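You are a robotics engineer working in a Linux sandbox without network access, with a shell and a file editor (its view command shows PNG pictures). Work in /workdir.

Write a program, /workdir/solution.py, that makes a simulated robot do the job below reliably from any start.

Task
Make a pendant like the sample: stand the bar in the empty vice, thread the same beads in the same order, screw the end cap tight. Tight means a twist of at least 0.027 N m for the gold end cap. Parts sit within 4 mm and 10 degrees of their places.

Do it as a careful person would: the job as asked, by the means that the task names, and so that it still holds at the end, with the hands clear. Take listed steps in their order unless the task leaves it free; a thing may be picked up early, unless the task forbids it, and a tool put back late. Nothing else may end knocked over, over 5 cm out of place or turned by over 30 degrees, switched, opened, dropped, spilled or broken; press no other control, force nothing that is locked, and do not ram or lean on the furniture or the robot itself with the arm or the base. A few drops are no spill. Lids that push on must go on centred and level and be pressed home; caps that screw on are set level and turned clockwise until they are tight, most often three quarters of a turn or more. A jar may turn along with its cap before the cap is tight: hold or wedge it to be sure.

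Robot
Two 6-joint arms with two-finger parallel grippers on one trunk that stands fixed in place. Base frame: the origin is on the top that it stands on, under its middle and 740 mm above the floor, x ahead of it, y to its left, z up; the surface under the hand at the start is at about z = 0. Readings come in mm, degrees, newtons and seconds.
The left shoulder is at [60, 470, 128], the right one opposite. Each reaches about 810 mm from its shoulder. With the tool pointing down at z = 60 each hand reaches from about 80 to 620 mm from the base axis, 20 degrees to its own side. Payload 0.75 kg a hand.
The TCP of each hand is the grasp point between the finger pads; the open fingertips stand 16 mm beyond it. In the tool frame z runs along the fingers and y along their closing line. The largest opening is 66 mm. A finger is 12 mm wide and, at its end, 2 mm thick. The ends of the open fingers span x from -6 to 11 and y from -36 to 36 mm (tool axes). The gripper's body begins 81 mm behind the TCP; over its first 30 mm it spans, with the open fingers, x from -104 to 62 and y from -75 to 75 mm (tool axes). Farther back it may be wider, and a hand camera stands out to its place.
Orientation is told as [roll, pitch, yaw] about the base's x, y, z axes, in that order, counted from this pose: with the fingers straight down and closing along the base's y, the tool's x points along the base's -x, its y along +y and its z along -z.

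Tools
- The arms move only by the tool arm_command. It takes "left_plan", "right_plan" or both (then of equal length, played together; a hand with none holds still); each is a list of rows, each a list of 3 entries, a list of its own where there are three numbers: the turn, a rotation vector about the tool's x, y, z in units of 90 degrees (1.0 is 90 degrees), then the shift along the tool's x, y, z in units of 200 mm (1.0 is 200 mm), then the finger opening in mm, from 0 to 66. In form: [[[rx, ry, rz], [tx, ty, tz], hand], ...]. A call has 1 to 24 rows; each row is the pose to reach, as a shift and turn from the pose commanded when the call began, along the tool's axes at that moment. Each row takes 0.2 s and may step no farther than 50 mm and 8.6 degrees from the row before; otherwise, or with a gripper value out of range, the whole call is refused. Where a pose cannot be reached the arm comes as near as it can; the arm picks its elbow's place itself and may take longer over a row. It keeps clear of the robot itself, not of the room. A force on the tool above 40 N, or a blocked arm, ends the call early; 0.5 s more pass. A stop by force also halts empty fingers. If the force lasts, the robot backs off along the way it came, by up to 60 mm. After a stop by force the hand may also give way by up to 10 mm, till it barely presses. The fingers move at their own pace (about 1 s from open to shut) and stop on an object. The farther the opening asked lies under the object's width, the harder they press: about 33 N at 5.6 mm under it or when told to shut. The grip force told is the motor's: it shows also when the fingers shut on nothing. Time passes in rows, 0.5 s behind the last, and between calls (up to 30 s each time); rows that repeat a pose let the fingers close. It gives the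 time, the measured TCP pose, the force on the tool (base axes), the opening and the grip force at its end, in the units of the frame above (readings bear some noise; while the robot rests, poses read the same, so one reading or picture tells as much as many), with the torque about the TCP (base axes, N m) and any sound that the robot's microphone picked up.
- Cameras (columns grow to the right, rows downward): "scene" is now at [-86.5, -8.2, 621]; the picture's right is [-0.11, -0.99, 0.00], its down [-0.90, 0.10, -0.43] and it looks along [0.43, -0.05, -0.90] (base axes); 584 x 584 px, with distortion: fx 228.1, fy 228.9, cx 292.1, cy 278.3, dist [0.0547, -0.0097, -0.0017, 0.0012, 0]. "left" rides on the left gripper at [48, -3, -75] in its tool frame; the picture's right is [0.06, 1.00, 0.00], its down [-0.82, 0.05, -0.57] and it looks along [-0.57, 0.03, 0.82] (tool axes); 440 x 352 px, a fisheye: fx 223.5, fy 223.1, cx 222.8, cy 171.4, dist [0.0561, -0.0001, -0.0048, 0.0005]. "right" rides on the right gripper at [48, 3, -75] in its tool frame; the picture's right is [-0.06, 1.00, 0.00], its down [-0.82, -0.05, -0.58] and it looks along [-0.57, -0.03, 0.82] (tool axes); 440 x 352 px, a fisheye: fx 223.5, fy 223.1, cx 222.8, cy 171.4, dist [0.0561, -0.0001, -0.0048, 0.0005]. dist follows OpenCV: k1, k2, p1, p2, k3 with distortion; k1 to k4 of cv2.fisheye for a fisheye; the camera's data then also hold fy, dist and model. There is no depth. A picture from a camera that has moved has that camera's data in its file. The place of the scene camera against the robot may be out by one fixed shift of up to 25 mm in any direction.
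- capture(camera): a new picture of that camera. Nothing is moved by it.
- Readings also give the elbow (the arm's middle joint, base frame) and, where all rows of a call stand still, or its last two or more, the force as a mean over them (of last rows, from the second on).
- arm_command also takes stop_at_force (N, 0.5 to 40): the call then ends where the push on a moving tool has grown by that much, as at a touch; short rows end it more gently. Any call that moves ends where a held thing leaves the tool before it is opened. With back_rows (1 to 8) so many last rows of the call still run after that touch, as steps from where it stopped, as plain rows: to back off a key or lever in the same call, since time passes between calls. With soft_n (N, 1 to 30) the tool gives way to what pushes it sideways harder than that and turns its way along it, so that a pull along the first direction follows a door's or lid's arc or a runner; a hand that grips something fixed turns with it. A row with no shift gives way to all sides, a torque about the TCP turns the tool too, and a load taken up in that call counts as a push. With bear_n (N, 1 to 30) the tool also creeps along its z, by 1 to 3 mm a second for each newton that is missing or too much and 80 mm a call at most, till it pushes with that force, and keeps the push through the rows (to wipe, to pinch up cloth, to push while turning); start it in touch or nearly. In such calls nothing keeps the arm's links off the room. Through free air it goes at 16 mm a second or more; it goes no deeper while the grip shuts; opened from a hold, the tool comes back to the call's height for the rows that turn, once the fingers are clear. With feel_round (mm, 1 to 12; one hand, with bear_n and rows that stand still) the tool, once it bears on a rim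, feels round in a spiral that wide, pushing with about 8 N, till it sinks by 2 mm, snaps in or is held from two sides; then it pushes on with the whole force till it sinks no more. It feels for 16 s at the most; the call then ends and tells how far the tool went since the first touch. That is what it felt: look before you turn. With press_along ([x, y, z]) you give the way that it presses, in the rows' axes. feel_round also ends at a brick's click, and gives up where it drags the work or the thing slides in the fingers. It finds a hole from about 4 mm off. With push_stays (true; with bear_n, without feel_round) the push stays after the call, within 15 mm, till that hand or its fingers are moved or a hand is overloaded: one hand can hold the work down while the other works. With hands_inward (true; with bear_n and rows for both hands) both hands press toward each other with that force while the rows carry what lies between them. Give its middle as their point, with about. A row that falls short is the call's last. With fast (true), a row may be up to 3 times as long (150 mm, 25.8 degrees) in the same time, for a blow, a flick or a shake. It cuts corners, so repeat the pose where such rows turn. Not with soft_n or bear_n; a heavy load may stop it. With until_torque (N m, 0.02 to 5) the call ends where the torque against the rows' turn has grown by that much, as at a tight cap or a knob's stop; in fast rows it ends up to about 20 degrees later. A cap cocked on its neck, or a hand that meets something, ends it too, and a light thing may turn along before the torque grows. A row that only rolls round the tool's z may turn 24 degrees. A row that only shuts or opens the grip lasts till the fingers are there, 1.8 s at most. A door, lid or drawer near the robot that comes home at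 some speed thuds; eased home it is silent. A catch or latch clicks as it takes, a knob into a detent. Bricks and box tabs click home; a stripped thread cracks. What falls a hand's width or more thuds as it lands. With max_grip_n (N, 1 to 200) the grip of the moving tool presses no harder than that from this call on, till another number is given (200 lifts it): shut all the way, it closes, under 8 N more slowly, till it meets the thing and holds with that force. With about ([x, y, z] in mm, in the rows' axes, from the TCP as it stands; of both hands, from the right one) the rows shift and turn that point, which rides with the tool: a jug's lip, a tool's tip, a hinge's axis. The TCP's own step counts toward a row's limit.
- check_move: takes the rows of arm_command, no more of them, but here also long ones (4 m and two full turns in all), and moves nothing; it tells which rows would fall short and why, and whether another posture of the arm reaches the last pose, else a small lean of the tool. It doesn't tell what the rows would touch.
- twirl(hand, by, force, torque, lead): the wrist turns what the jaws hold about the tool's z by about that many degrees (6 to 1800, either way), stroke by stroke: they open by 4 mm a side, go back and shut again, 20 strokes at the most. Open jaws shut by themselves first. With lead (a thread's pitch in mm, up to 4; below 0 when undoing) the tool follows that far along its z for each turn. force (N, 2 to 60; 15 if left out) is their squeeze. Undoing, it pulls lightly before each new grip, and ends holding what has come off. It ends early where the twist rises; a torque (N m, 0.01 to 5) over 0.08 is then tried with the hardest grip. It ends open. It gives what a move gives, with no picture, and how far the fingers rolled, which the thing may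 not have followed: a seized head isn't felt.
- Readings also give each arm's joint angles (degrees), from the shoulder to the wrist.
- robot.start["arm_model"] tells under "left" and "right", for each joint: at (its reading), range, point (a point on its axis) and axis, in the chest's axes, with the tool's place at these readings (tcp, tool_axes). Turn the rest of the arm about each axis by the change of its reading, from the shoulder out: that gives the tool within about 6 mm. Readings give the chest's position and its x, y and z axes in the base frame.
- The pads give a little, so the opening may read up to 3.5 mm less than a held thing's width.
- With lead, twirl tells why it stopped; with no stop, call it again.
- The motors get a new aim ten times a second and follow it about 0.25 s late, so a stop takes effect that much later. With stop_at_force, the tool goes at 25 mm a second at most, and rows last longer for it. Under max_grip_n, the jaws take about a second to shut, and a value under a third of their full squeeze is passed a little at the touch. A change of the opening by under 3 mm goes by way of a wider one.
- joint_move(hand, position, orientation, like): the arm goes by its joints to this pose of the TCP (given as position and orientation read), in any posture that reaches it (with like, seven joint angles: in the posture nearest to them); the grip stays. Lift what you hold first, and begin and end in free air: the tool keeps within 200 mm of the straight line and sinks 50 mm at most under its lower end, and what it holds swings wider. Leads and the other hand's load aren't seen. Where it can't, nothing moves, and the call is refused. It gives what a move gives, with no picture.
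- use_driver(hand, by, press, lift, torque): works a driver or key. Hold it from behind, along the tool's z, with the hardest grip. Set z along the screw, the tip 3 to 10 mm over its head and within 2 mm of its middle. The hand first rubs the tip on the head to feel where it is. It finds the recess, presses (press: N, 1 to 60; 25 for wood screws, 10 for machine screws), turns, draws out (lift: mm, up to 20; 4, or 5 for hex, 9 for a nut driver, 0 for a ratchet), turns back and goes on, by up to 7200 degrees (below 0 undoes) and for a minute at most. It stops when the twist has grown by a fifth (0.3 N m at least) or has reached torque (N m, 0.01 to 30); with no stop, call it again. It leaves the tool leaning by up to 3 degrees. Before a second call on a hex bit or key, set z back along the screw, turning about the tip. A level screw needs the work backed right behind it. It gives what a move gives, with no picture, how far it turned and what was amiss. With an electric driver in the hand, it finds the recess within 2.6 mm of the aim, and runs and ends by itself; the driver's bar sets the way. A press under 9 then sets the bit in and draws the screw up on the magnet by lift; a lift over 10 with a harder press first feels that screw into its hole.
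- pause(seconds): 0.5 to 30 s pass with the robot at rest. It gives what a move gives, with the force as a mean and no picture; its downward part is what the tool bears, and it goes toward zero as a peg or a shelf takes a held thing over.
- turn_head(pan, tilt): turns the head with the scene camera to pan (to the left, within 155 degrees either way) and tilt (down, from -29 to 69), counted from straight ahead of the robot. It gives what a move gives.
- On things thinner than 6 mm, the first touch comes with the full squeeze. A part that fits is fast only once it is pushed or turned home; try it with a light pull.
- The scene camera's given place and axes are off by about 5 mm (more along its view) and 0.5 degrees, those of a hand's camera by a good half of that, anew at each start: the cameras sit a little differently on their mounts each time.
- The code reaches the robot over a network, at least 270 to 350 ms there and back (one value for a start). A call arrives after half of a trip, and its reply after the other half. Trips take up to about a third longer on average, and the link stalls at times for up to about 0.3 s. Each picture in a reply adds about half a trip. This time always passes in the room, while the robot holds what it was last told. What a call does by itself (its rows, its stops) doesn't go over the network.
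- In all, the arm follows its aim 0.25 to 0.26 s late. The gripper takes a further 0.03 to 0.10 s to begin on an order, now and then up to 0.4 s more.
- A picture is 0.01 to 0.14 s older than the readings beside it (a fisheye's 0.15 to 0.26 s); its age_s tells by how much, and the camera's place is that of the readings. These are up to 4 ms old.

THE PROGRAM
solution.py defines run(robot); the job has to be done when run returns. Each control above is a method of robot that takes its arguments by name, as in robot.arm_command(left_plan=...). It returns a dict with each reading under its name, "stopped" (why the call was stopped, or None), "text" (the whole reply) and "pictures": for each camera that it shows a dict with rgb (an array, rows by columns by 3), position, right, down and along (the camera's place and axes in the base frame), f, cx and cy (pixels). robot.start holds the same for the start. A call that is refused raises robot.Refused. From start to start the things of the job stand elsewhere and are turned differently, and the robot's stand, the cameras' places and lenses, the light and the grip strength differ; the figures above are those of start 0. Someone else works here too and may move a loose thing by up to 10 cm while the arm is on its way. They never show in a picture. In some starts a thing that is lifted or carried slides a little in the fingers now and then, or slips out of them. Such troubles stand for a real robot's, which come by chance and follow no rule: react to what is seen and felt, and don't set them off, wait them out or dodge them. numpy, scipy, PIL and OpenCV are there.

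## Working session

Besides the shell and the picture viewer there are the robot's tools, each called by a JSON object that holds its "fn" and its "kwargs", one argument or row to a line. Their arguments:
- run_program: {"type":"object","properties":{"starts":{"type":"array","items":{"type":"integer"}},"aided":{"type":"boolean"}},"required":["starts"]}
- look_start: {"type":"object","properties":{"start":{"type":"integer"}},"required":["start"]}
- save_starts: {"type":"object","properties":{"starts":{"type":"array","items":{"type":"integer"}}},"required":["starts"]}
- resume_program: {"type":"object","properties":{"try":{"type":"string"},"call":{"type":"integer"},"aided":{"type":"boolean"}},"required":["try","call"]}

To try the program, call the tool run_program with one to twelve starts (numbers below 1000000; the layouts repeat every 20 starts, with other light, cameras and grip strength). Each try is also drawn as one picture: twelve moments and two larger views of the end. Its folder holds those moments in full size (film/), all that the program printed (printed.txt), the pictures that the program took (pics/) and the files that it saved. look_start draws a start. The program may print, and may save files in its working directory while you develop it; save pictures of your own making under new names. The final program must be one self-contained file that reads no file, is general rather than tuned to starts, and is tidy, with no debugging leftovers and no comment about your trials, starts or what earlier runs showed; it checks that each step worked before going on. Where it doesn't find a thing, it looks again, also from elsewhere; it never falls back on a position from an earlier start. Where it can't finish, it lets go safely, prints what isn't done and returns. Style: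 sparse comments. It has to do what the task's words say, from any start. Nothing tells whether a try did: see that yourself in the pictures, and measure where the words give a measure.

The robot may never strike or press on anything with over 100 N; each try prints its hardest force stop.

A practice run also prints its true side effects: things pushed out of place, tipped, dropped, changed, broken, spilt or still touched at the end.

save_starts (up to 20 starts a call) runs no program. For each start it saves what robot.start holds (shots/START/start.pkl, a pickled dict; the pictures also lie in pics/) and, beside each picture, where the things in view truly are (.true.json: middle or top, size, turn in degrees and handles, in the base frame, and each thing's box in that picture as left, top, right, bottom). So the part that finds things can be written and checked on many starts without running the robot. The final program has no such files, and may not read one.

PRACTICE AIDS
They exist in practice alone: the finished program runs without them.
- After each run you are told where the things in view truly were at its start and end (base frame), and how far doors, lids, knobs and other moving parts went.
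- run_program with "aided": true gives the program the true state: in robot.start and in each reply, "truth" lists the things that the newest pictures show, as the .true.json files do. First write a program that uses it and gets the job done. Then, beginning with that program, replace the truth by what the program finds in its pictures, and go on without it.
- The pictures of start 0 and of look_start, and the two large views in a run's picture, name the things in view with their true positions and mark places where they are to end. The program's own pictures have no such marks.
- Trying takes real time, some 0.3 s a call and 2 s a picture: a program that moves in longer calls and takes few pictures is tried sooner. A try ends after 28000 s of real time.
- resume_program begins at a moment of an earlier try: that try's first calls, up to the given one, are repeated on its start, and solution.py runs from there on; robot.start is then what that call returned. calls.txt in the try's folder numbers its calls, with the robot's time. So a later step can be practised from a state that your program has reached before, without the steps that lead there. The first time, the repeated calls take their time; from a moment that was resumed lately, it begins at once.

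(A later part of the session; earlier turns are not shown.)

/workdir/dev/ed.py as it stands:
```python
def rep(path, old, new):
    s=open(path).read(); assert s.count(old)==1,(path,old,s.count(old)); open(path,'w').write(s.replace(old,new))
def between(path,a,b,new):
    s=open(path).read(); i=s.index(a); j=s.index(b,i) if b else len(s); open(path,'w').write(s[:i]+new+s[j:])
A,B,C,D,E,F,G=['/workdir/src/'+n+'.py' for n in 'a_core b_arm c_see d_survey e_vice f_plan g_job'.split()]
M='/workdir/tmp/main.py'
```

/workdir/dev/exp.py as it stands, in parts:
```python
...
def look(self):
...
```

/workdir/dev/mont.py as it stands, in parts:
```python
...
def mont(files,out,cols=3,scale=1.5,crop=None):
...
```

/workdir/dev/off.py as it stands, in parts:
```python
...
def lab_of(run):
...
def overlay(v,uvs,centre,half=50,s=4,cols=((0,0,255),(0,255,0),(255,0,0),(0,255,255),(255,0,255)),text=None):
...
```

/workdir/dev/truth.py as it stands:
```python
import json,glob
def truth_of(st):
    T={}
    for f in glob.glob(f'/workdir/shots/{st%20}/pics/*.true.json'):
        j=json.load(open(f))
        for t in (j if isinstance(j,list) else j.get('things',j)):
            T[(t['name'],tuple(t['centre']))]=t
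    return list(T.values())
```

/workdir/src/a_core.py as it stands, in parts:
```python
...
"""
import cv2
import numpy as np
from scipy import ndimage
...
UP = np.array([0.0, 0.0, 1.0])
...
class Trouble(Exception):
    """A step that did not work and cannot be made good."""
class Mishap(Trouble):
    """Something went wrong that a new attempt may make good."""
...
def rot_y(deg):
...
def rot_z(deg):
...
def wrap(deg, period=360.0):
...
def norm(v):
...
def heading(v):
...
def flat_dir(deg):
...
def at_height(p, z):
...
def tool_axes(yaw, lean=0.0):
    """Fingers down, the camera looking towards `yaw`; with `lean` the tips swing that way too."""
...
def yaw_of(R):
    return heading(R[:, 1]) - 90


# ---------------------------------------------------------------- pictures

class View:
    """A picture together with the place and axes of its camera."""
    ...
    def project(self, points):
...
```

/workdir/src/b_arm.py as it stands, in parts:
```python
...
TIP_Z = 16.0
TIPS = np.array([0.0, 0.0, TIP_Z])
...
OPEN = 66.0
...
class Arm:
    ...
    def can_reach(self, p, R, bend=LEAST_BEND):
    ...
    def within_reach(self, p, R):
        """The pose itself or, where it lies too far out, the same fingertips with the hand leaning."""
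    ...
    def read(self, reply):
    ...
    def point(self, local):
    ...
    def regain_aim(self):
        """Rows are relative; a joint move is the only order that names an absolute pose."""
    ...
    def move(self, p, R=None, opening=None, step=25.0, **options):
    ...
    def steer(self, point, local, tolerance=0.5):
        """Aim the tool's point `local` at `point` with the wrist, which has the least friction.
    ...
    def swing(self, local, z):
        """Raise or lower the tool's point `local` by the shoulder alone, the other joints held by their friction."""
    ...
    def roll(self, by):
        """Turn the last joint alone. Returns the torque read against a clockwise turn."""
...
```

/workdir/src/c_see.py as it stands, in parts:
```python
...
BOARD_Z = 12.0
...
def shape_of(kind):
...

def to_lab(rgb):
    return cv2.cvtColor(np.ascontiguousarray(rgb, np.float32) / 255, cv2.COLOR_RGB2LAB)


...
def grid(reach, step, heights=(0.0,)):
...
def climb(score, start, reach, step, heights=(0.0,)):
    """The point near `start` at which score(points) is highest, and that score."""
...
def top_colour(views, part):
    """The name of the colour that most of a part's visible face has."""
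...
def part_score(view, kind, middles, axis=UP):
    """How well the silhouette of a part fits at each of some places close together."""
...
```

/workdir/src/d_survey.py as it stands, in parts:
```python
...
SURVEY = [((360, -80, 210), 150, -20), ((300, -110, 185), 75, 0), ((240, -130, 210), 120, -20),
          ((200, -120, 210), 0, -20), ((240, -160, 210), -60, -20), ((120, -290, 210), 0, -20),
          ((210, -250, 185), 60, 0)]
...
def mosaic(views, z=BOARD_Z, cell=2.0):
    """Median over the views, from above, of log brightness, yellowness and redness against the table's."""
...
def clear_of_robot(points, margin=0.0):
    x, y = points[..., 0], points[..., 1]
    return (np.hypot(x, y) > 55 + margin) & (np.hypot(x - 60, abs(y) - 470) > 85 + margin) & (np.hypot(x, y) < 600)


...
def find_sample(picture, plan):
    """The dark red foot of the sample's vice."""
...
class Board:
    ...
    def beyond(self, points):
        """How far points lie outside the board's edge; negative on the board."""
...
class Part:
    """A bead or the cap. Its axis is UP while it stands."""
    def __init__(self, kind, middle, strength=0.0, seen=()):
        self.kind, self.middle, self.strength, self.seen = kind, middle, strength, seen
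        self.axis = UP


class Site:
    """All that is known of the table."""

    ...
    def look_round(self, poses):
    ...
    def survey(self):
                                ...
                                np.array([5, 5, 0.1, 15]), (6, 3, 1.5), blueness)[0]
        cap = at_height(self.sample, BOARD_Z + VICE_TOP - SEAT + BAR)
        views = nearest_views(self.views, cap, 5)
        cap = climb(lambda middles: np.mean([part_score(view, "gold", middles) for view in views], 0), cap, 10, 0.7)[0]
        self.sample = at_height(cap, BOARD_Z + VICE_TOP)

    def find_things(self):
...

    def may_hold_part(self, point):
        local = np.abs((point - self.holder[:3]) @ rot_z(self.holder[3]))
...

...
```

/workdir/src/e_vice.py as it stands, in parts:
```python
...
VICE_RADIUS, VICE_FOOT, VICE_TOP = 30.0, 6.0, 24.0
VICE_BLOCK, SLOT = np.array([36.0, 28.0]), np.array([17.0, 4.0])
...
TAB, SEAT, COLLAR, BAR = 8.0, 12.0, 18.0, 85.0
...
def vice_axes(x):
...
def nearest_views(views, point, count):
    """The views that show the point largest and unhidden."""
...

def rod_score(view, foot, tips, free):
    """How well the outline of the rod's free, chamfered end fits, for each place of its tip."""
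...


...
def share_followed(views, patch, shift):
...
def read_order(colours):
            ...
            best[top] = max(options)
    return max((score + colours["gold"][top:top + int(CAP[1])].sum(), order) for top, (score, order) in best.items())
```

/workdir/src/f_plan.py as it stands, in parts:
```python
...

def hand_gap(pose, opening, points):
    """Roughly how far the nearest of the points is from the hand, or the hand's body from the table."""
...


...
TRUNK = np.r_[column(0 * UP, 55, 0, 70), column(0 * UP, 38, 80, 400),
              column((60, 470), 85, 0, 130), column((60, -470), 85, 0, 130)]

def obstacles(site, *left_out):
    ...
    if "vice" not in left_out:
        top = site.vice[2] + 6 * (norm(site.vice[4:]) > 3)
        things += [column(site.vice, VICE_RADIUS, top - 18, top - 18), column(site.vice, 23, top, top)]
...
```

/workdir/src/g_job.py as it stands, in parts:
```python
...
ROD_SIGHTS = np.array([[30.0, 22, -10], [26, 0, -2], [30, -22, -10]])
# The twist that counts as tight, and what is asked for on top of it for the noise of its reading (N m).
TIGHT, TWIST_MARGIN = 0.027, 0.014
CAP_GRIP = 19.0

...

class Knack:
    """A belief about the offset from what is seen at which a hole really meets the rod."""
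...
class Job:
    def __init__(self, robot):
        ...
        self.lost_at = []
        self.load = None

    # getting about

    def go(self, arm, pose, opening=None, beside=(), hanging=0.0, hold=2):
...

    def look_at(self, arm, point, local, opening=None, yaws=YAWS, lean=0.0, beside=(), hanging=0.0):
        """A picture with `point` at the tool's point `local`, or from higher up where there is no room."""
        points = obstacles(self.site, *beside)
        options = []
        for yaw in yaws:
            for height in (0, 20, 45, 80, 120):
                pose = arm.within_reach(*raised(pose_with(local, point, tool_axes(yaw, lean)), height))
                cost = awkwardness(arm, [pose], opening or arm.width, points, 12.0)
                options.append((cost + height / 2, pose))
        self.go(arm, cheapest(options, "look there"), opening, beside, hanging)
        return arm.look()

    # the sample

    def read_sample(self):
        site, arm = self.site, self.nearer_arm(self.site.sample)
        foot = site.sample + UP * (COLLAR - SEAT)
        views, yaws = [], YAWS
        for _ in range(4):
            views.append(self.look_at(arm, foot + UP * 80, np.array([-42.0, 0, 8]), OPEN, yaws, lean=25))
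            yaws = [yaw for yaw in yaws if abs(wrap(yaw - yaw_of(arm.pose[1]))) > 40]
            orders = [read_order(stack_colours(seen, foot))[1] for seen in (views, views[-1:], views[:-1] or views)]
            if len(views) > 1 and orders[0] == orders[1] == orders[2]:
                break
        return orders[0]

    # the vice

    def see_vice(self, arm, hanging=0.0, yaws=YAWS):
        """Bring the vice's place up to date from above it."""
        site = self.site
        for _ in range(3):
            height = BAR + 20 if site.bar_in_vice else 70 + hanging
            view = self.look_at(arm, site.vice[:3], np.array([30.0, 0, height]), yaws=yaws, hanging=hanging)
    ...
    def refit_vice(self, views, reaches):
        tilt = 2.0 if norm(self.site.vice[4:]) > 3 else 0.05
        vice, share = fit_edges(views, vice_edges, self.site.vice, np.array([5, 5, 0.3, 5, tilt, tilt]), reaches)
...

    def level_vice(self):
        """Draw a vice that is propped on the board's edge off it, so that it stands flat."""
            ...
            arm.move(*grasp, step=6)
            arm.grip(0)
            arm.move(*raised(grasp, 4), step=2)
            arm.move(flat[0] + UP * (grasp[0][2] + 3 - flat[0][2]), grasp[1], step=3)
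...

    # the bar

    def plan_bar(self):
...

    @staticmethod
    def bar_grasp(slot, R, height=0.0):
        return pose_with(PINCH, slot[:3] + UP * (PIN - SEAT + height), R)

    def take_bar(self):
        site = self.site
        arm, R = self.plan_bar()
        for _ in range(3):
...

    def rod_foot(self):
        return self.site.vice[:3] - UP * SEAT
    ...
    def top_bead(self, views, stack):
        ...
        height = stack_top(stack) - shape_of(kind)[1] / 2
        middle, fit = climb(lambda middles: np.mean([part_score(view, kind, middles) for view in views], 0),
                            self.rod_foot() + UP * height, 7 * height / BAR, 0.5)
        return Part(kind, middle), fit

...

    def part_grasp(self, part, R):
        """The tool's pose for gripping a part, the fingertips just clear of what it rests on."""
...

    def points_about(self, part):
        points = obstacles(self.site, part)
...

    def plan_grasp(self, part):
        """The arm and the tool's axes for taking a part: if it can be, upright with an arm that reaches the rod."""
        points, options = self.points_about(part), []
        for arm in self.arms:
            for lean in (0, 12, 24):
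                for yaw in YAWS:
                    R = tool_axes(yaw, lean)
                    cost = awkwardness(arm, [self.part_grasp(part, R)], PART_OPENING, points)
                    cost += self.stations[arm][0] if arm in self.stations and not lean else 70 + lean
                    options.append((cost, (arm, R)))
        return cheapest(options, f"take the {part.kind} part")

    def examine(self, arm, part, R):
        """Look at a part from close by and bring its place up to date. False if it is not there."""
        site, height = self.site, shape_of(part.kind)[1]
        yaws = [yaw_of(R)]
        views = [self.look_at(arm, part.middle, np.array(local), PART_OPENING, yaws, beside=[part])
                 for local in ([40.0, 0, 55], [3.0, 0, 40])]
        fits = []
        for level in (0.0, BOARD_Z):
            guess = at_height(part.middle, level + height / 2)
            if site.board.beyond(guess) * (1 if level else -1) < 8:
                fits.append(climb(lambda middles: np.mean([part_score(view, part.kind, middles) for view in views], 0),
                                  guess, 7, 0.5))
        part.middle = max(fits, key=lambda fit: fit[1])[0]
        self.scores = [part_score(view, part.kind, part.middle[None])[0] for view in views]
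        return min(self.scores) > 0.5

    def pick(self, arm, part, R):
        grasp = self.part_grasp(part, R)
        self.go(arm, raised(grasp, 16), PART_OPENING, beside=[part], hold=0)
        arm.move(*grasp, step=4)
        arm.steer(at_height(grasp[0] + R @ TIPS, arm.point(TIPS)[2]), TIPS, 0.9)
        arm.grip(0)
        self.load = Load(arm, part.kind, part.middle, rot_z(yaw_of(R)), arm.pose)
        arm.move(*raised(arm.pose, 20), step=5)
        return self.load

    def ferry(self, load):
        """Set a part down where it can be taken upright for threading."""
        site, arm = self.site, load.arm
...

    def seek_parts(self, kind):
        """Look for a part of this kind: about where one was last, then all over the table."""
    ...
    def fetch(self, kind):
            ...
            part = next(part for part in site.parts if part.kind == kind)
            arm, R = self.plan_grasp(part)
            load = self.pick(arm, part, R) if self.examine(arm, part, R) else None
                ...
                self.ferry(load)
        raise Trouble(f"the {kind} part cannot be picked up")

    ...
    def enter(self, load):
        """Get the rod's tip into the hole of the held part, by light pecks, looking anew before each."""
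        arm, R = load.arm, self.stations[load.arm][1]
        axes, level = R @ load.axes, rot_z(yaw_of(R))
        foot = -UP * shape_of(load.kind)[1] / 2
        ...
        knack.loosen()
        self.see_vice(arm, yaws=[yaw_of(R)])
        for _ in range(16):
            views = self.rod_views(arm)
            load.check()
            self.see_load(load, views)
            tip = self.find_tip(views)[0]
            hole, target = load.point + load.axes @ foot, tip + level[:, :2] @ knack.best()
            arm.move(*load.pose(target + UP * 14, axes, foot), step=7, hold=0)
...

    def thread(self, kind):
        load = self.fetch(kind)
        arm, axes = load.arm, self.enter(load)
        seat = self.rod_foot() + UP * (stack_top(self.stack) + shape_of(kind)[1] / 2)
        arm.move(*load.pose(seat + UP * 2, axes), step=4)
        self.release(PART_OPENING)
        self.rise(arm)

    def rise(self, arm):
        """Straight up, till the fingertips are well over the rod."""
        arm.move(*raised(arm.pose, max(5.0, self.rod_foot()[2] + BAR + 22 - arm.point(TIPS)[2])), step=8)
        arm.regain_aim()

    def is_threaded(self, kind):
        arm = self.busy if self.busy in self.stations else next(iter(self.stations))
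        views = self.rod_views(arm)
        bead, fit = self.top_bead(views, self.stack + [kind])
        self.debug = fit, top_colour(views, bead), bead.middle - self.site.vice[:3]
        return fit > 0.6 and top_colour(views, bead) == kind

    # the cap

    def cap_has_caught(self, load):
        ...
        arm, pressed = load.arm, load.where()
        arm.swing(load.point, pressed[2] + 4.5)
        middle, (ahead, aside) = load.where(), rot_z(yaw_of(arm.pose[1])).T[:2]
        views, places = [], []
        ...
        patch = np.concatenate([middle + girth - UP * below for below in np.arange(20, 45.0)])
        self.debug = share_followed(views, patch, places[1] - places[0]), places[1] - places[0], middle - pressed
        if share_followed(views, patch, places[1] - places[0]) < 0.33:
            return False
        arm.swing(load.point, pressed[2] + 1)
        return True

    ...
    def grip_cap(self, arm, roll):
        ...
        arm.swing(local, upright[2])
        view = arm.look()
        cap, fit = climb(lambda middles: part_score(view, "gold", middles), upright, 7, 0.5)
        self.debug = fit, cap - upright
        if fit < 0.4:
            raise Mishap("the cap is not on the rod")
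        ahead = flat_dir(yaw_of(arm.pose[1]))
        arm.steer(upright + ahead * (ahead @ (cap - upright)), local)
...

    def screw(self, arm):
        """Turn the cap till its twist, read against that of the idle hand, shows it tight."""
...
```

```bash
cd /workdir; cat > tmp/t4.py <<'EOF'
exec(open('/workdir/dev/off.py').read())
arms,views,conv=lab_of('027_start36')
ims=[]
def oct_(r,z):
    t=np.radians(np.arange(22.5,383,45)); c=np.c_[np.cos(t),np.sin(t),0*t]*r/np.cos(np.radians(22.5))+[60,-470,z]
    return np.concatenate([np.linspace(a,b,20) for a,b in zip(c[:-1],c[1:])])
def circ(r,z):
    t=np.radians(np.arange(0,360,6)); return np.c_[np.cos(t),np.sin(t),0*t]*r+[60,-470,z]
for k in (11,12,13):
    v=views[k]
    ims.append(overlay(v,[v.project(oct_(100,0)),v.project(circ(60,0)),v.project(circ(60,70))],np.array([220,176]),half=220,s=2,text=str(k)))
print(len(views),[v.tag for v in views[14:]])
mont(ims,'/workdir/tmp/m.png',2,1)
EOF
python3 tmp/t4.py; ls runs/027_start36 runs/027_start36/film
```

```text
17 ['read_sample', 'read_sample', 'level_vice/see_vice']
runs/027_start36:
calls.txt
film
film.png
log.pkl
out.txt
pics
printed.txt
solution.py

runs/027_start36/film:
00_0s.png
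01_9s.png
02_26s.png
03_33s.png
04_40s.png
05_46s.png
06_61s.png
07_68s.png
08_97s.png
09_103s.png
10_121s.png
11_122s.png
```

View /workdir/tmp/m.png

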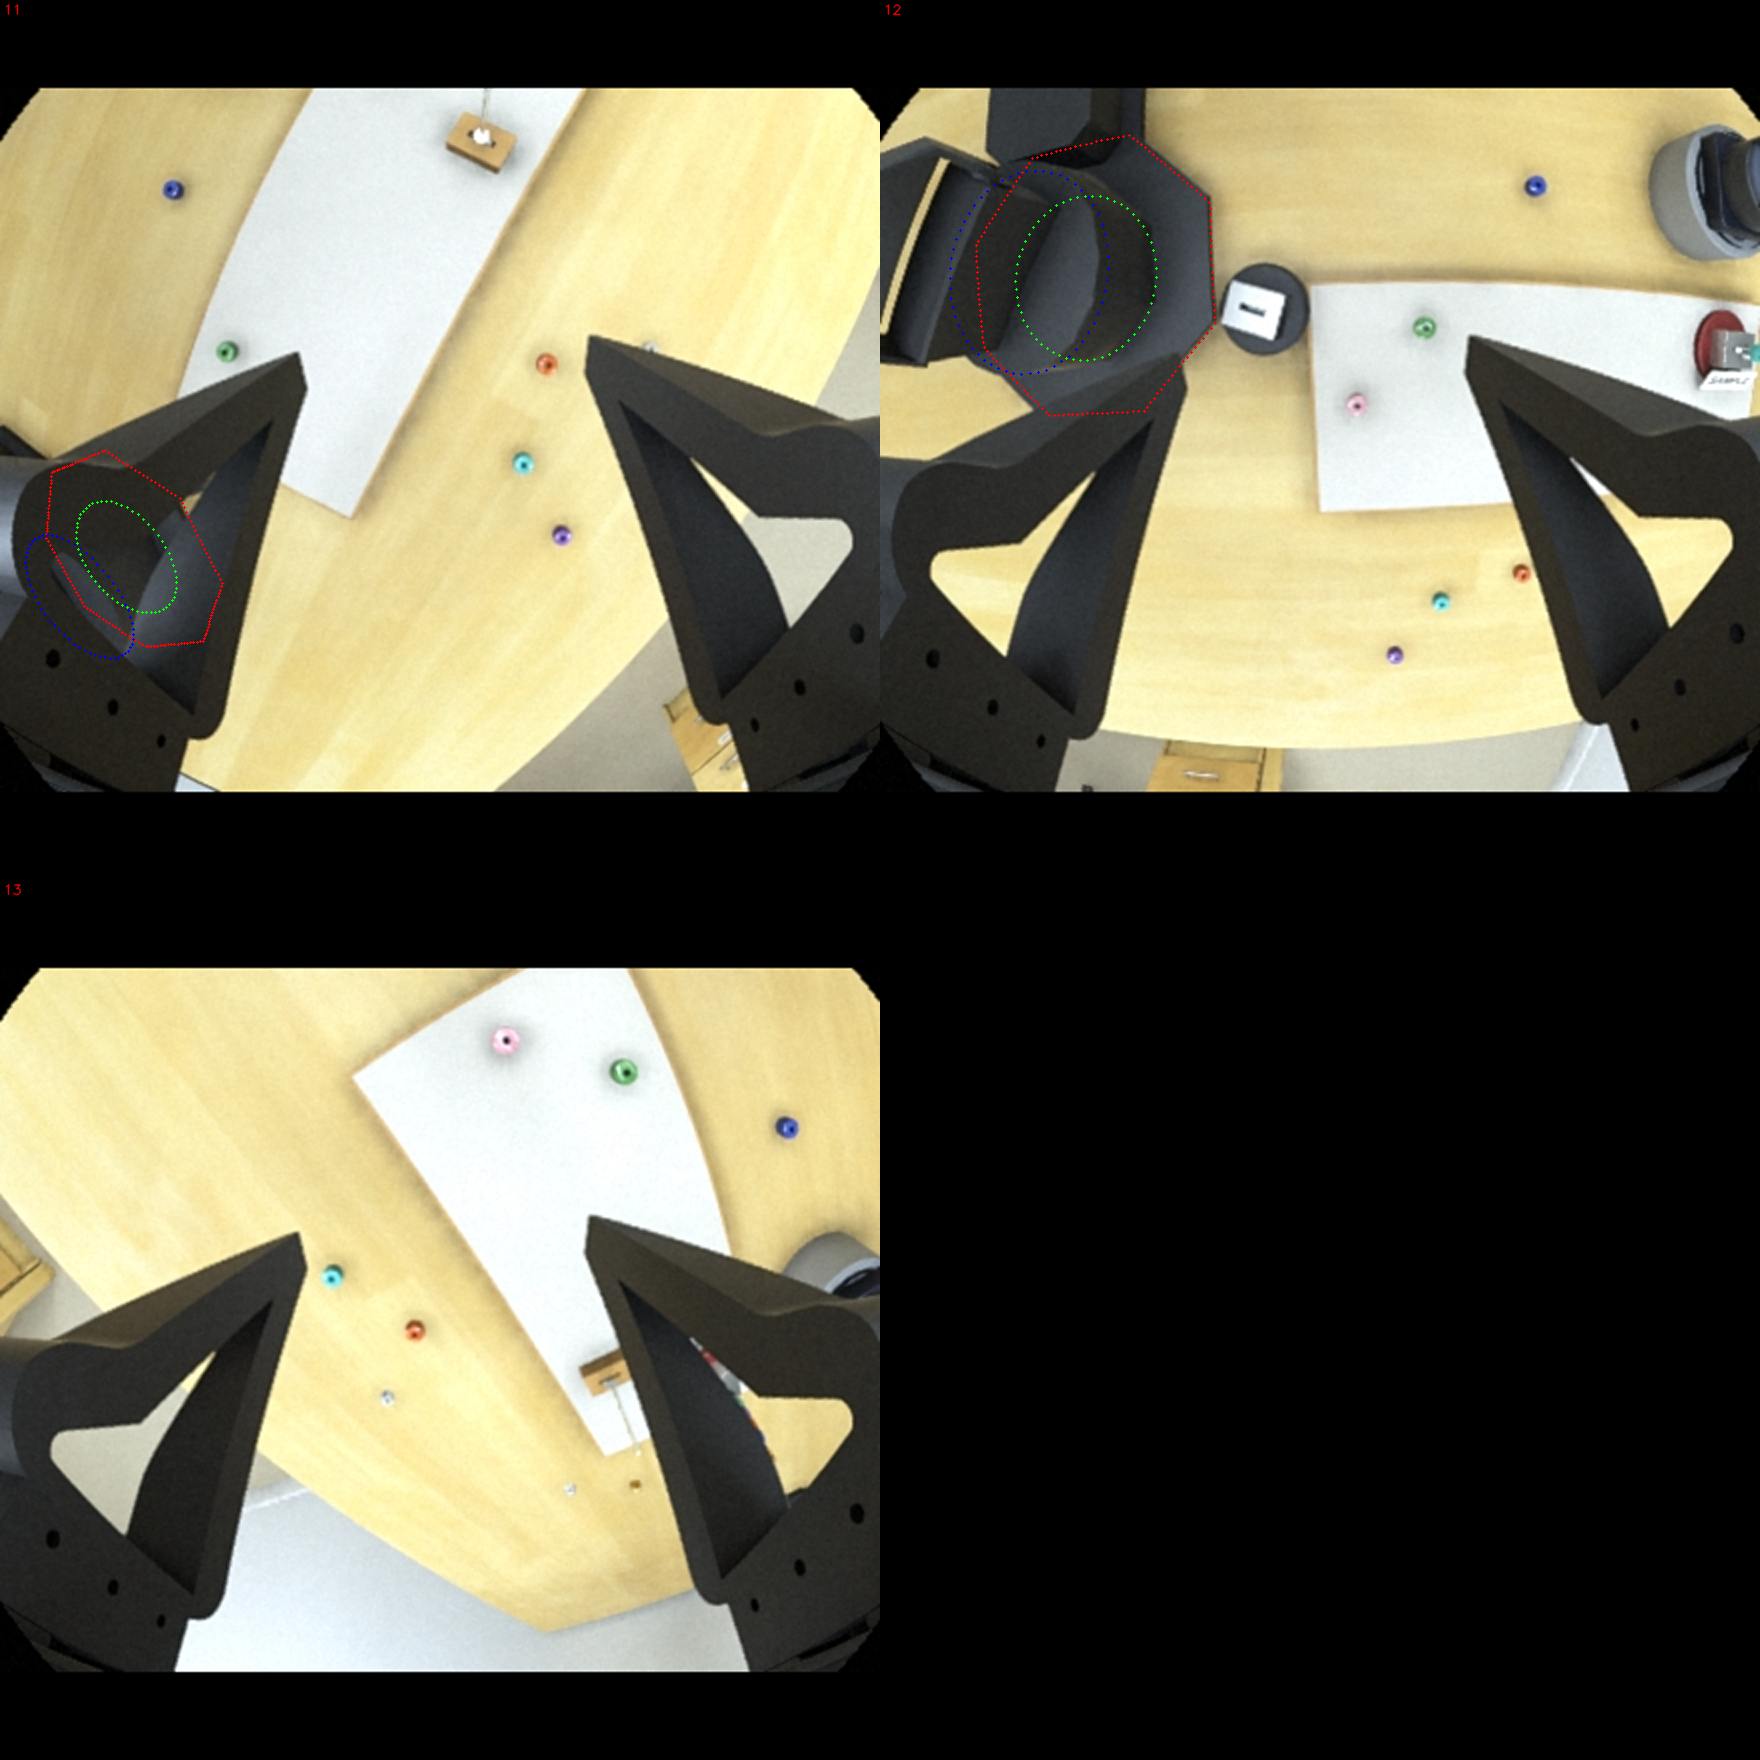

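```bash
cd /workdir; cat > tmp/t5.py <<'EOF'
import numpy as np
rng=np.random.default_rng(0)
def sim(sig,big,small,k,bias_sd=0.004,free=0.003):
    bias=rng.normal(0,bias_sd); seat=1480+rng.uniform(0,20); a=0; tw=[]; calls=0
    while a<seat+300:
        a+=small if tw else big; calls+=1
        x=(sig if a>seat else free)+bias+rng.normal(0,.02)
        tw.append(x)
        if np.mean(tw)<k: tw=[]
        n=len(tw)-1
        if n>=9 and np.mean(tw[1:])>0.027+0.036/np.sqrt(n): break
    return a-seat,calls
for sig in (0.04,0.047,0.06):
  for big,small,k in ((6,.8,.018),(6,.6,.015),(8,.6,.015),(5,.5,.018),(5,.6,.015)):
    r=np.array([sim(sig,big,small,k) for _ in range(400)])
    print(sig,big,small,k,'turn',np.percentile(r[:,0],[0,50,95,99]).round(1),'>30',(r[:,0]>30).mean(),'calls',r[:,1].mean().round())
EOF
python3 tmp/t5.py
cat > tmp/t6.py <<'EOF'
exec(open('/workdir/dev/off.py').read())
for run in ('027_start20','027_start24','027_start29','027_start33','027_start30','026_start1','026_start12','026_start8','026_start9'):
    try: arms,views,conv=lab_of(run)
    except Exception as e: print(run,e); continue
    notes=pickle.load(open(f'/workdir/runs/{run}/log.pkl','rb')).get('notes') or []
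    print(run,[(n['kind'],top_colour(views[n['pic']-2:n['pic']],Part(n['kind'],n['middle']))) for n in notes if n['what']=='examine'])
EOF
python3 tmp/t6.py
```

```text
0.04 6 0.8 0.018 turn [ 4.9 12.8 39.6 76.9] >30 0.0975 calls 369.0
0.04 6 0.6 0.015 turn [ 2.3  9.9 27.8 71.9] >30 0.0475 calls 454.0
0.04 8 0.6 0.015 turn [  4.1  11.7  34.  107.2] >30 0.0675 calls 344.0
0.04 5 0.5 0.018 turn [  4.    8.9  29.5 152. ] >30 0.05 calls 451.0
0.04 5 0.6 0.015 turn [ 3.2  9.3 28.4 65. ] >30 0.04 calls 510.0
0.047 6 0.8 0.018 turn [ 3.4 10.6 17.5 26.1] >30 0.01 calls 365.0
0.047 6 0.6 0.015 turn [ 3.2  8.6 16.1 24.2] >30 0.0025 calls 433.0
0.047 8 0.6 0.015 turn [ 3.2  9.7 17.8 23.3] >30 0.005 calls 328.0
0.047 5 0.5 0.018 turn [ 1.8  7.4 13.3 19. ] >30 0.0025 calls 442.0
0.047 5 0.6 0.015 turn [ 2.5  8.  14.1 17.3] >30 0.0075 calls 503.0
0.06 6 0.8 0.018 turn [-394.6   10.    13.    13.9] >30 0.0 calls 367.0
0.06 6 0.6 0.015 turn [ 1.8  8.1 11.  13.6] >30 0.0025 calls 433.0
0.06 8 0.6 0.015 turn [ 1.2  9.5 13.  13.7] >30 0.0 calls 324.0
0.06 5 0.5 0.018 turn [ 1.3  6.9  9.4 11.7] >30 0.0 calls 439.0
0.06 5 0.6 0.015 turn [ 2.4  7.5 10.3 12.7] >30 0.005 calls 503.0
027_start20 [('silver', 'silver'), ('silver', 'silver'), ('teal', 'teal'), ('purple', 'purple'), ('orange', 'orange'), ('orange', 'orange'), ('blue', 'blue'), ('blue', 'blue'), ('silver', 'silver'), ('gold', 'silver'), ('gold', 'gold')]
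027_start24 [('silver', 'silver'), ('silver', 'silver'), ('teal', 'teal'), ('purple', 'purple'), ('purple', 'purple'), ('orange', 'orange'), ('orange', 'orange'), ('blue', 'blue'), ('silver', 'silver'), ('silver', 'silver'), ('silver', 'silver'), ('gold', 'gold'), ('gold', 'gold')]
027_start29 [('silver', 'silver'), ('teal', 'teal'), ('teal', 'teal'), ('purple', 'purple'), ('purple', 'purple'), ('orange', 'orange'), ('orange', 'orange'), ('blue', 'blue'), ('silver', 'silver'), ('silver', 'silver'), ('gold', 'gold')]
027_start33 [('silver', 'silver'), ('teal', 'gold'), ('teal', 'teal'), ('teal', 'teal'), ('purple', 'purple'), ('orange', 'orange'), ('blue', 'blue'), ('silver', 'silver'), ('silver', 'silver'), ('gold', 'gold'), ('gold', 'gold')]
027_start30 [('silver', 'silver'), ('teal', 'teal'), ('teal', 'teal'), ('purple', 'purple')]
026_start1 [('purple', 'purple')]
026_start12 [('purple', 'purple')]
026_start8 [('purple', 'purple')]
026_start9 []
```

```bash
cd /workdir; cp -r src tmp/src_bak3; cat > tmp/e1.py <<'EOF'
exec(open('dev/ed.py').read())
rep(A,'''    return heading(R[:, 1]) - 90
''','''    return heading(R[:, 1]) - 90


def lean_of(R):
    return np.degrees(np.arctan2(R[2, 0], -R[2, 2]))
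''')
rep(D,'''    return (np.hypot(x, y) > 55 + margin) & (np.hypot(x - 60, abs(y) - 470) > 85 + margin) & (np.hypot(x, y) < 600)''',
'''    return (np.hypot(x, y) > 55 + margin) & (np.hypot(x - 60, abs(y) - 470) > 104 + margin) & (np.hypot(x, y) < 600)''')
rep(F,'''              column((60, 470), 85, 0, 130), column((60, -470), 85, 0, 130)]''','''              *(column((60, y), *size) for y in (470, -470) for size in ((104, 8, 8), (66, 20, 170)))]''')
between(G,'    def look_at(','    # the sample','''    def look_at(self, arm, point, local, opening=None, yaws=YAWS, lean=0.0, beside=(), hanging=0.0):
        """A picture with `point` at the tool's point `local`; where there is no room, from higher up or another side."""
        points, options = obstacles(self.site, *beside), []
        for extra, turns, leans in ((0, yaws, [lean]), (100, YAWS, (-20, 0, 20))):
            for yaw, slant, height in product(turns, leans, (0, 20, 45, 80, 120)):
                pose = arm.within_reach(*raised(pose_with(local, point, tool_axes(yaw, slant)), height))
                options.append((awkwardness(arm, [pose], opening or arm.width, points, 12.0) + height / 2 + extra, pose))
            if min(cost for cost, _ in options) < 120:
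                break
        self.go(arm, cheapest(options, "look there"), opening, beside, hanging)
        return arm.look()

''')
rep(A,'import cv2\n','from itertools import product\n\nimport cv2\n')
between(G,'    def level_vice(','    # the bar\n','''    def flat_place(self, foot):
        """A place close by where the vice can stand flat on the table, with room about it."""
        site = self.site
        places = at_height(foot, 0) + grid(44, 3)
        shift = norm((places - foot)[:, :2])
        room = norm(places[:, None, :2] - obstacles(site, "vice", "bar")[::3, :2]).min(1) - VICE_RADIUS
        free = (site.board.beyond(places) > VICE_RADIUS + 5) & (room > 2) & (shift < 42)
        return cheapest(zip((shift + 1.5 * np.maximum(20 - room, 0))[free], places[free]), "stand the vice flat")

    def level_vice(self):
        """Lift a vice that is propped on the board's edge off it, so that it stands flat."""
        site, grip = self.site, TIPS + [3.5, 0, 0]
        arms = [arm for arm in self.arms if not (self.load and self.load.arm is arm)]
        for _ in range(4):
            arm = min(arms, key=lambda arm: norm(arm.shoulder - site.vice[:3]))
            self.see_vice(arm)
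            if not site.vice_tilted():
                return
            axes, points, options = vice_axes(site.vice), obstacles(site, "vice", "bar"), []
            end = at_height(self.flat_place(site.vice[:3] - axes @ UP * VICE_TOP), VICE_TOP - 9)
            for turn in (0, 90, 180, 270):
                opening = VICE_BLOCK[1 if turn % 180 == 0 else 0] + 18
                grasp = pose_with(grip, site.vice[:3] - axes @ UP * 9, axes @ tool_axes(turn))
                flat = pose_with(grip, end, tool_axes(site.vice[3] + turn))
                options.append((awkwardness(arm, [grasp, flat], opening, points), (grasp, flat, opening)))
            grasp, flat, opening = cheapest(options, "take hold of the vice")
            clear = 25 + BAR * site.bar_in_vice
            self.go(arm, (grasp[0] - clear * grasp[1][:, 2], grasp[1]), opening)
            arm.move(*grasp, step=6)
            arm.grip(0, max_grip_n=FULL_GRIP)
            arm.move(*raised(grasp, 4), step=2)
            arm.move(at_height(flat[0], grasp[0][2] + 4), flat[1], step=3)
            arm.move(*flat, step=2)
            arm.grip(opening)
            site.vice = np.r_[at_height(arm.point(grip), VICE_TOP), site.vice[3], 0, 0]
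            arm.move(*raised(arm.pose, clear), step=8)
        raise Trouble("the vice does not stand flat")

''')
rep(D,'''    def may_hold_part(''','''    def vice_tilted(self):
        return norm(self.vice[4:]) > 3

    def may_hold_part(''')
rep(F,'6 * (norm(site.vice[4:]) > 3)','6 * site.vice_tilted()')
rep(G,'2.0 if norm(self.site.vice[4:]) > 3 else 0.05','2.0 if self.site.vice_tilted() else 0.05')
rep(G,'CAP_GRIP = 19.0','CAP_GRIP, FULL_GRIP = 19.0, 200.0')
EOF
python3 tmp/e1.py; python3 --version; cat tmp/t2.py; cat > tmp/t6.py <<'EOF'
exec(open('/workdir/dev/off.py').read())
import os
for run in sorted(os.listdir('/workdir/runs')):
    if not run.startswith(('027','026')): continue
    arms,views,conv=lab_of(run)
    vs=[v for v in views if v.tag=='read_sample']
    t=[t for v in vs for t in v.truth if t['name'].startswith('sample')]
    if not t: continue
    foot=at_height(conv(t[0]['centre']),BOARD_Z+VICE_TOP+COLLAR-SEAT)
    print(run,len(vs),[(round(s),''.join(k[0] for k in o)) for s,o in [read_order(stack_colours(x,foot)) for x in [vs]+[[v] for v in vs]]], round(read_order(stack_colours(vs,foot+[30,10,0]))[0]))
EOF
python3 tmp/t6.py
```

```text
Python 3.13.15
exec(open('dev/off.py').read())
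for st in range(20):
    j=true_job(st)
    try:
        oc=cheapest
        def cheapest(options,what):
            global last; last=min(o[0] for o in options); return oc(options,what)
        arm,R=j.plan_bar(); print(st,arm.side,round(wrap(yaw_of(R)-j.site.holder[3])),round(np.degrees(np.arccos(-R[2,2]))),round(last))
    except Trouble as e: print(st,e)
    cheapest=oc
027_start20 2 [(65, 'stpobs'), (64, 'stpobs'), (66, 'stpobs')] 35
027_start21 2 [(65, 'stpobs'), (65, 'stpobs'), (64, 'stpobs')] 50
027_start24 2 [(62, 'stpobs'), (59, 'stpobs'), (65, 'stpobs')] 56
027_start26 2 [(65, 'stpobs'), (65, 'stpobs'), (66, 'stpobs')] 45
027_start29 2 [(67, 'stpobs'), (67, 'stpobs'), (66, 'stpobs')] 46
027_start30 2 [(61, 'stpobs'), (63, 'stpobs'), (60, 'stpobs')] 53
027_start33 3 [(60, 'stpobs'), (64, 'stpobs'), (53, 'sspobs'), (63, 'stpobs')] 48
027_start36 2 [(60, 'stpobs'), (60, 'stpobs'), (59, 'stpobs')] 62
```

```bash
cd /workdir; cat > tmp/e2.py <<'EOF'
exec(open('dev/ed.py').read())
between(G,'    def read_sample(','    # the vice','''    def read_sample(self):
        """The sample's beads from its vice up, as views from several sides agree on them."""
        site, arm = self.site, self.nearer_arm(self.site.sample)
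        for _ in range(3):
            views, yaws = [], YAWS
            while len(views) < 4:
                views.append(self.look_at(arm, site.sample + UP * 86, np.array([-42.0, 0, 8]), OPEN, yaws, lean=25))
                yaws = [yaw for yaw in yaws if abs(wrap(yaw - yaw_of(arm.pose[1]))) > 40]
                orders = [read_order(stack_colours(seen, site.sample + UP * (COLLAR - SEAT)))
                          for seen in (views, views[-1:], views[:-1] or views)]
                if len(views) > 1 and orders[0] == orders[1] == orders[2]:
                    break
            if sample_cap(views, site.sample, 4)[1] > 0.5:
                return orders[0]
            views = self.look_about(arm, site.sample)
            site.sample = sample_cap(views, find_sample(*mosaic(views)), 10)[0]
        raise Trouble("the sample is not to be found")

''')
rep(E,'''for top, (score, order) in best.items())''','''for top, (score, order) in best.items())[1]''')
rep(D,'''        cap = at_height(self.sample, BOARD_Z + VICE_TOP - SEAT + BAR)
        views = nearest_views(self.views, cap, 5)
        cap = climb(lambda middles: np.mean([part_score(view, "gold", middles) for view in views], 0), cap, 10, 0.7)[0]
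        self.sample = at_height(cap, BOARD_Z + VICE_TOP)
''','''        self.sample = sample_cap(self.views, self.sample, 10)[0]
''')
rep(E,'def rod_score(','''def sample_cap(views, place, reach):
    """The top of the sample's vice, found by the cap straight over it, and how well that cap fits."""
    cap = at_height(place, BOARD_Z + VICE_TOP - SEAT + BAR)
    cap, fit = find_part(nearest_views(views, cap, 5), "gold", cap, reach)
    return at_height(cap, BOARD_Z + VICE_TOP), fit


def rod_score(''')
open(C,'a').write('''

def find_part(views, kind, guess, reach, axis=UP):
    """The middle of a part near the guess and at its height, and how well its silhouette fits there."""
    return climb(lambda middles: np.mean([part_score(view, kind, middles, axis) for view in views], 0), guess, reach, 0.5)
''')
rep(G,'''        middle, fit = climb(lambda middles: np.mean([part_score(view, kind, middles) for view in views], 0),
                            self.rod_foot() + UP * height, 7 * height / BAR, 0.5)
''','''        middle, fit = find_part(views, kind, self.rod_foot() + UP * height, 7 * height / BAR)
''')
rep(C,'''def to_lab(''','''def resting_height(kind, axis):
    """How high a part's middle is over what it rests on."""
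    radius, height = shape_of(kind)
    return height / 2 * abs(axis[2]) + radius * norm(axis[:2])


def to_lab(''')
between(G,'    def part_grasp(','    def points_about','''    @staticmethod
    def part_grasp(part, R):
        """The tool's pose for gripping a part, the fingertips just clear of what it rests on."""
        local = np.array([0.5 if part.kind == "gold" else 2.5, 0, TIP_Z - shape_of(part.kind)[1] / 2 + 2])
        return over(pose_with(local, part.middle, R), part.middle[2] - resting_height(part.kind, part.axis) + 2)

''')
rep(F,'def hand_gap(','''def over(pose, z):
    """The pose, raised if need be till the fingertips are no lower than z."""
    return raised(pose, max(0.0, z - (pose[0] + TIP_CORNERS @ pose[1].T)[:, 2].min()))


def hand_gap(''')
between(G,'    def plan_grasp(','    def seek_parts','''    def plan_grasp(self, part):
        """The arm and the tool's axes for taking a part: if it can be, upright with an arm that reaches the rod.

        A lying part is taken from over its top end, so that leaning the other way stands it up.
        """
        points, options = self.points_about(part), []
        if part.stands():
            ways = [(70 + abs(lean) if lean else 0, tool_axes(yaw, lean)) for lean in (0, 12, -12, 24, -24) for yaw in YAWS]
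        else:
            ways = [(110 - abs(lean), tool_axes(heading(part.axis) + turn, lean))
                    for lean in (38, 32, 26, -21, -27, -33) for turn in (0, 180)]
        for arm, (cost, R) in product(self.arms, ways):
            if part.kind != "gold" or part.axis @ R[:, 2] < 0:
                cost = cost or (self.stations[arm][0] if arm in self.stations else 70)
                options.append((cost + awkwardness(arm, [self.part_grasp(part, R)], PART_OPENING, points), (arm, R)))
        return cheapest(options, f"take the {part.kind} part")

    def examine(self, arm, part, R):
        """Look at a part from close by and bring its place and its axis up to date. False if it is not there."""
        board, fits = self.site.board, []
        views = [self.look_at(arm, part.middle, np.array(local), PART_OPENING, [yaw_of(R)], lean_of(R), [part])
                 for local in ([40.0, 0, 55], [3.0, 0, 40])]
        axes = [UP] + [flat_dir(turn) for turn in range(0, 360 if part.kind == "gold" else 180, 10)]
        for level, axis in product((0.0, BOARD_Z), axes):
            if board.beyond(part.middle) * (1 if level else -1) < 8:
                guess = at_height(part.middle, level + resting_height(part.kind, axis))
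                middle, fit = find_part(views, part.kind, guess, 7, axis)
                fits.append((fit + 0.15 * axis[2], middle, axis))
        _, part.middle, part.axis = max(fits, key=lambda fit: fit[0])
        return (min(part_score(view, part.kind, part.middle[None], part.axis)[0] for view in views) > 0.5
                and top_colour(views, part) == part.kind)

    def pick(self, arm, part, R):
        grasp = self.part_grasp(part, R)
        self.go(arm, raised(grasp, 16), PART_OPENING, beside=[part], hold=0)
        arm.move(*grasp, step=4)
        arm.steer(at_height(grasp[0] + R @ TIPS, arm.point(TIPS)[2]), TIPS, 0.9)
        arm.grip(0, max_grip_n=FULL_GRIP)
        top = UP if part.stands() else flat_dir(yaw_of(R)) * -np.sign(lean_of(R))
        load = Load(arm, part.kind, part.middle, np.c_[np.cross(R[:, 1], top), R[:, 1], top], arm.pose)
        self.load = load
        arm.move(*raised(arm.pose, 20), step=5)
        return load

    def set_down(self, load):
        """Stand a part in a free place from where it can be taken upright for threading."""
        site, arm = self.site, load.arm
        points, options = obstacles(site), []
        lean = lean_of(load.axes.T)
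        tilt = rot_y(lean - np.clip(lean, -31, 37))
        for spot in grid(180, 20) + [260, 0, 0]:
            floor = site.board.level(spot)
            spot[2] = floor + resting_height(load.kind, tilt[:, 2]) - 0.7
            room = min(norm(points[:, :2] - spot[:2]).min(), abs(site.board.beyond(spot)) + 5, norm(spot[:2] - site.vice[:2]) - 30)
            if room > 20 and any(worker.can_reach(*pose_with(TIPS, spot, tool_axes(heading(spot - worker.shoulder))), 35)
                                 for worker in self.stations):
                for turn in range(-135, 136, 45):
                    pose = over(load.pose(spot, rot_z(heading(spot - arm.shoulder) + turn) @ tilt), floor)
                    options.append((awkwardness(arm, [pose], PART_OPENING, points) + max(0, 45 - room), (pose, floor)))
        pose, floor = cheapest(options, f"set the {load.kind} part down")
        self.go(arm, raised(pose, 15), hold=0)
        load.check()
        arm.move(*pose, step=3)
        self.release(PART_OPENING)
        site.parts.insert(0, Part(load.kind, at_height(load.where(), floor + resting_height(load.kind, UP)), 100.0))
        arm.move(*raised(arm.pose, 20), step=5, hold=0)

''')
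rep(D,'''        self.axis = UP
''','''        self.axis = UP

    def stands(self):
        return self.axis[2] > 0.5
''')
between(G,'            arm, R = self.plan_grasp(part)','        raise Trouble(f"the {kind} part cannot be picked','''            (arm, R), axis = self.plan_grasp(part), part.axis
            there = self.examine(arm, part, R)
            if there and abs(axis @ part.axis) < 0.92 + (kind == "gold" and axis @ part.axis < 0):
                continue
            site.parts.remove(part)
            if not there or not self.pick(arm, part, R).held():
                self.load = None
                self.lost_at.append(part.middle)
            elif arm in self.stations and abs(lean_of(R)) < 1:
                return self.load
            else:
                self.set_down(self.load)
''')
rep(G,'''        self.see_vice(arm, yaws=[yaw_of(R)])
        for _ in range(16):
            views = self.rod_views(arm)
            load.check()
            self.see_load(load, views)
            tip = self.find_tip(views)[0]
''','''        for _ in range(16):
            views = self.rod_views(arm)
            load.check()
            self.see_load(load, views)
            tip = self.find_tip(views)[0]
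''')
rep(G,'''        arm, R = load.arm, self.stations[load.arm][1]
''','''        arm = load.arm
        self.visit_vice(arm)
        R = self.stations[arm][1]
''')
rep(G,'''    def rod_foot(self):''','''    def visit_vice(self, arm):
        """Look at the vice before working at it: it may have been moved."""
        was = self.site.vice
        self.see_vice(arm, yaws=[yaw_of(self.stations[arm][1])])
        if norm(self.site.vice[:3] - was[:3]) > 12:
            self.plan_stations()
        if self.site.vice_tilted() or arm not in self.stations:
            raise Mishap("the vice has been moved")

    def worker(self):
        return self.busy if self.busy in self.stations else min(self.stations, key=lambda arm: self.stations[arm][0])

    def rod_foot(self):''')
between(G,'    def thread(self','    def rise(','''    def thread(self, kind):
        if not (self.in_doubt and self.is_threaded(kind)):
            self.in_doubt = True
            load = self.fetch(kind)
            arm, axes = load.arm, self.enter(load)
            seat = self.rod_foot() + UP * (stack_top(self.stack) + shape_of(kind)[1] / 2)
            arm.move(*load.pose(seat + UP * 2, axes), step=4)
            self.release(PART_OPENING)
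            self.rise(arm)
            if not self.is_threaded(kind):
                raise Mishap(f"the {kind} bead is not on the rod")
        self.stack.append(kind)
        self.in_doubt = False

''')
between(G,'    def is_threaded(','    # the cap','''    def is_threaded(self, kind):
        arm = self.worker()
        self.visit_vice(arm)
        views = self.rod_views(arm)
        bead, fit = self.top_bead(views, self.stack + [kind])
        return fit > 0.6 and top_colour(views, bead) == kind

''')
rep(G,'''        arm.swing(load.point, pressed[2] + 4.5)
''','''        for height in (4.5, 6.5, 8.5):
            if load.where()[2] < pressed[2] + 2:
                arm.swing(load.point, pressed[2] + height)
''')
rep(G,'''        self.debug = share_followed(views, patch, places[1] - places[0]), places[1] - places[0], middle - pressed
''','')
rep(G,'''        arm.swing(load.point, pressed[2] + 1)
''','''        arm.swing(load.point, pressed[2])
''')
rep(G,'''        view = arm.look()
        cap, fit = climb(lambda middles: part_score(view, "gold", middles), upright, 7, 0.5)
        self.debug = fit, cap - upright
        if fit < 0.4:
            raise Mishap("the cap is not on the rod")
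''','''        cap, fit = find_part([arm.look()], "gold", upright, 7)
        if fit < 0.4:
            raise Mishap("the cap is not on the rod")
''')
between(G,'    def screw(',None,'''    def idle_twist(self, arm, roll):
        """What the last joint reads about `roll` while it turns with the fingers open."""
        self.release(PART_OPENING)
        arm.roll(roll - 15 - arm.q[5])
        arm.roll(4)
        return np.mean([arm.roll(CREEP) for _ in range(30)])

    def screw(self, arm):
        """Turn the cap till its twist, read against that of the idle hand, shows it tight. Returns the twist.

        The readings are noisy and a tight cap takes the vice along, so the hand only creeps once they rise.
        """
        low, high = self.roll_range(arm)
        idle, turned = self.idle_twist(arm, low + 15), 0.0
        while turned < 2700:
            self.grip_cap(arm, low)
            twists, tight = [], False
            while not tight and arm.q[5] < high - (0 if twists else 20):
                twists.append(arm.roll(CREEP if twists else STRIDE))
                tight = is_tight(twists[1:], idle)
                if np.mean(twists) - idle < 0.6 * TIGHT:
                    twists = []
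            turned += arm.q[5] - low
            if tight:
                idle = (idle + 2 * self.idle_twist(arm, arm.q[5])) / 3
                if is_tight(twists[1:], idle, 1.0):
                    return np.mean(twists[1:]) - idle
        raise Trouble("the cap does not come tight")

    def close(self):
        if not (self.in_doubt and self.is_threaded("gold")):
            self.in_doubt = True
            self.enter(self.fetch("gold"))
        twist = self.screw(self.busy)
        self.rise(self.busy)
        if not self.is_threaded("gold"):
            raise Mishap("the cap is not on the rod")
        return twist

    # the whole job

    def stand_bar(self):
        if not self.site.bar_in_vice:
            self.level_vice()
            self.set_bar(self.load or self.take_bar())
        self.plan_stations()
        for _ in range(3):
            if self.find_tip(self.rod_views(self.worker()))[1] > 0.27:
                return
            self.visit_vice(self.worker())
        raise Trouble("the bar does not stand in the vice")

    def recover(self):
        """After a mishap: get the hand clear, and put down the part that it holds or note where that was lost."""
        arm, load = self.busy, self.load
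        if not (load and load.held()):
            self.lost_at.append(arm.point(TIPS))
            self.release(max(PART_OPENING, min(OPEN, arm.width + 14)))
        self.rise(arm)
        if self.load and load.kind != "bar":
            self.set_down(load)
        if self.site.bar_in_vice and self.site.vice_tilted():
            self.level_vice()
            self.plan_stations()

    def persist(self, step, *arguments):
        """Do a step, and set about it anew after a mishap."""
        for attempt in range(6):
            try:
                if attempt:
                    self.recover()
                return step(*arguments)
            except Mishap as mishap:
                print("Trying again:", mishap)
        raise Trouble("too much has gone wrong")

    def survey(self):
        site = self.site
        for arm in self.arms:
            arm.regain_aim()
        site.look_round(SURVEY)
        self.busy = self.arms[1]
        site.survey()

    def run(self):
        self.survey()
        order = self.persist(self.read_sample)
        print("The sample, from the vice up:", ", ".join(order))
        self.persist(self.stand_bar)
        for kind in order:
            self.persist(self.thread, kind)
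        twist = self.persist(self.close)
        self.park(self.busy)
        print(f"Done: the cap took a twist of {twist:.3f} N m.")
''')
rep(G,'''# The twist that counts as tight, and what is asked for on top of it for the noise of its reading (N m).
TIGHT, TWIST_MARGIN = 0.027, 0.014
''','''# The twist that counts as tight and the noise of one reading of it (N m); the steps in which the cap is turned.
TIGHT, TWIST_NOISE = 0.027, 0.02
STRIDE, CREEP = 7.0, 0.7
''')
rep(G,'''class Knack:''','''def is_tight(twists, idle, sureness=1.8):
    return len(twists) > 9 and np.mean(twists) - idle > TIGHT + sureness * TWIST_NOISE / np.sqrt(len(twists))


class Knack:''')
rep(G,'''        self.load = None

    # getting about''','''        self.load = None
        self.in_doubt = False

    # getting about''')
rep(G,'''            arm.grip(0)
            bar = Bar''','''            arm.grip(0, max_grip_n=FULL_GRIP)
            bar = Bar''')
EOF
python3 tmp/e2.py; grep -n "max_grip_n\|debug\|scores\b" src/*.py; grep -n -i "max_grip" runs/027_start33/calls.txt | head -3;  grep -n "" runs/027_start33/calls.txt | sed -n 905,925p
```

```text
src/c_see.py:186:        scores = score(start + points)
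src/c_see.py:187:        start = start + points[scores.argmax()]
src/c_see.py:188:    return start, float(scores.max())
src/g_job.py:311:            arm.grip(0, max_grip_n=FULL_GRIP)
src/g_job.py:352:            arm.grip(0, max_grip_n=FULL_GRIP)
src/g_job.py:516:        arm.grip(0, max_grip_n=FULL_GRIP)
src/g_job.py:706:        arm.grip(0, max_grip_n=CAP_GRIP)
905:905 1436.8 s arm_command
906:906 1437.1 s capture
907:907 1438.3 s arm_command
908:908 1439.3 s arm_command
909:909 1440.3 s arm_command
910:910 1442.3 s arm_command
911:911 1443.3 s arm_command
912:912 1444.6 s arm_command
913:913 1445.6 s arm_command
914:914 1446.6 s arm_command
915:915 1447.7 s arm_command
916:916 1448.7 s arm_command
917:917 1449.9 s arm_command
918:918 1451.1 s arm_command
919:919 1452.3 s arm_command
920:920 1453.5 s arm_command
921:921 1454.7 s arm_command
922:922 1455.9 s arm_command
923:923 1457.3 s arm_command
924:924 1458.5 s arm_command
925:925 1459.8 s arm_command
```

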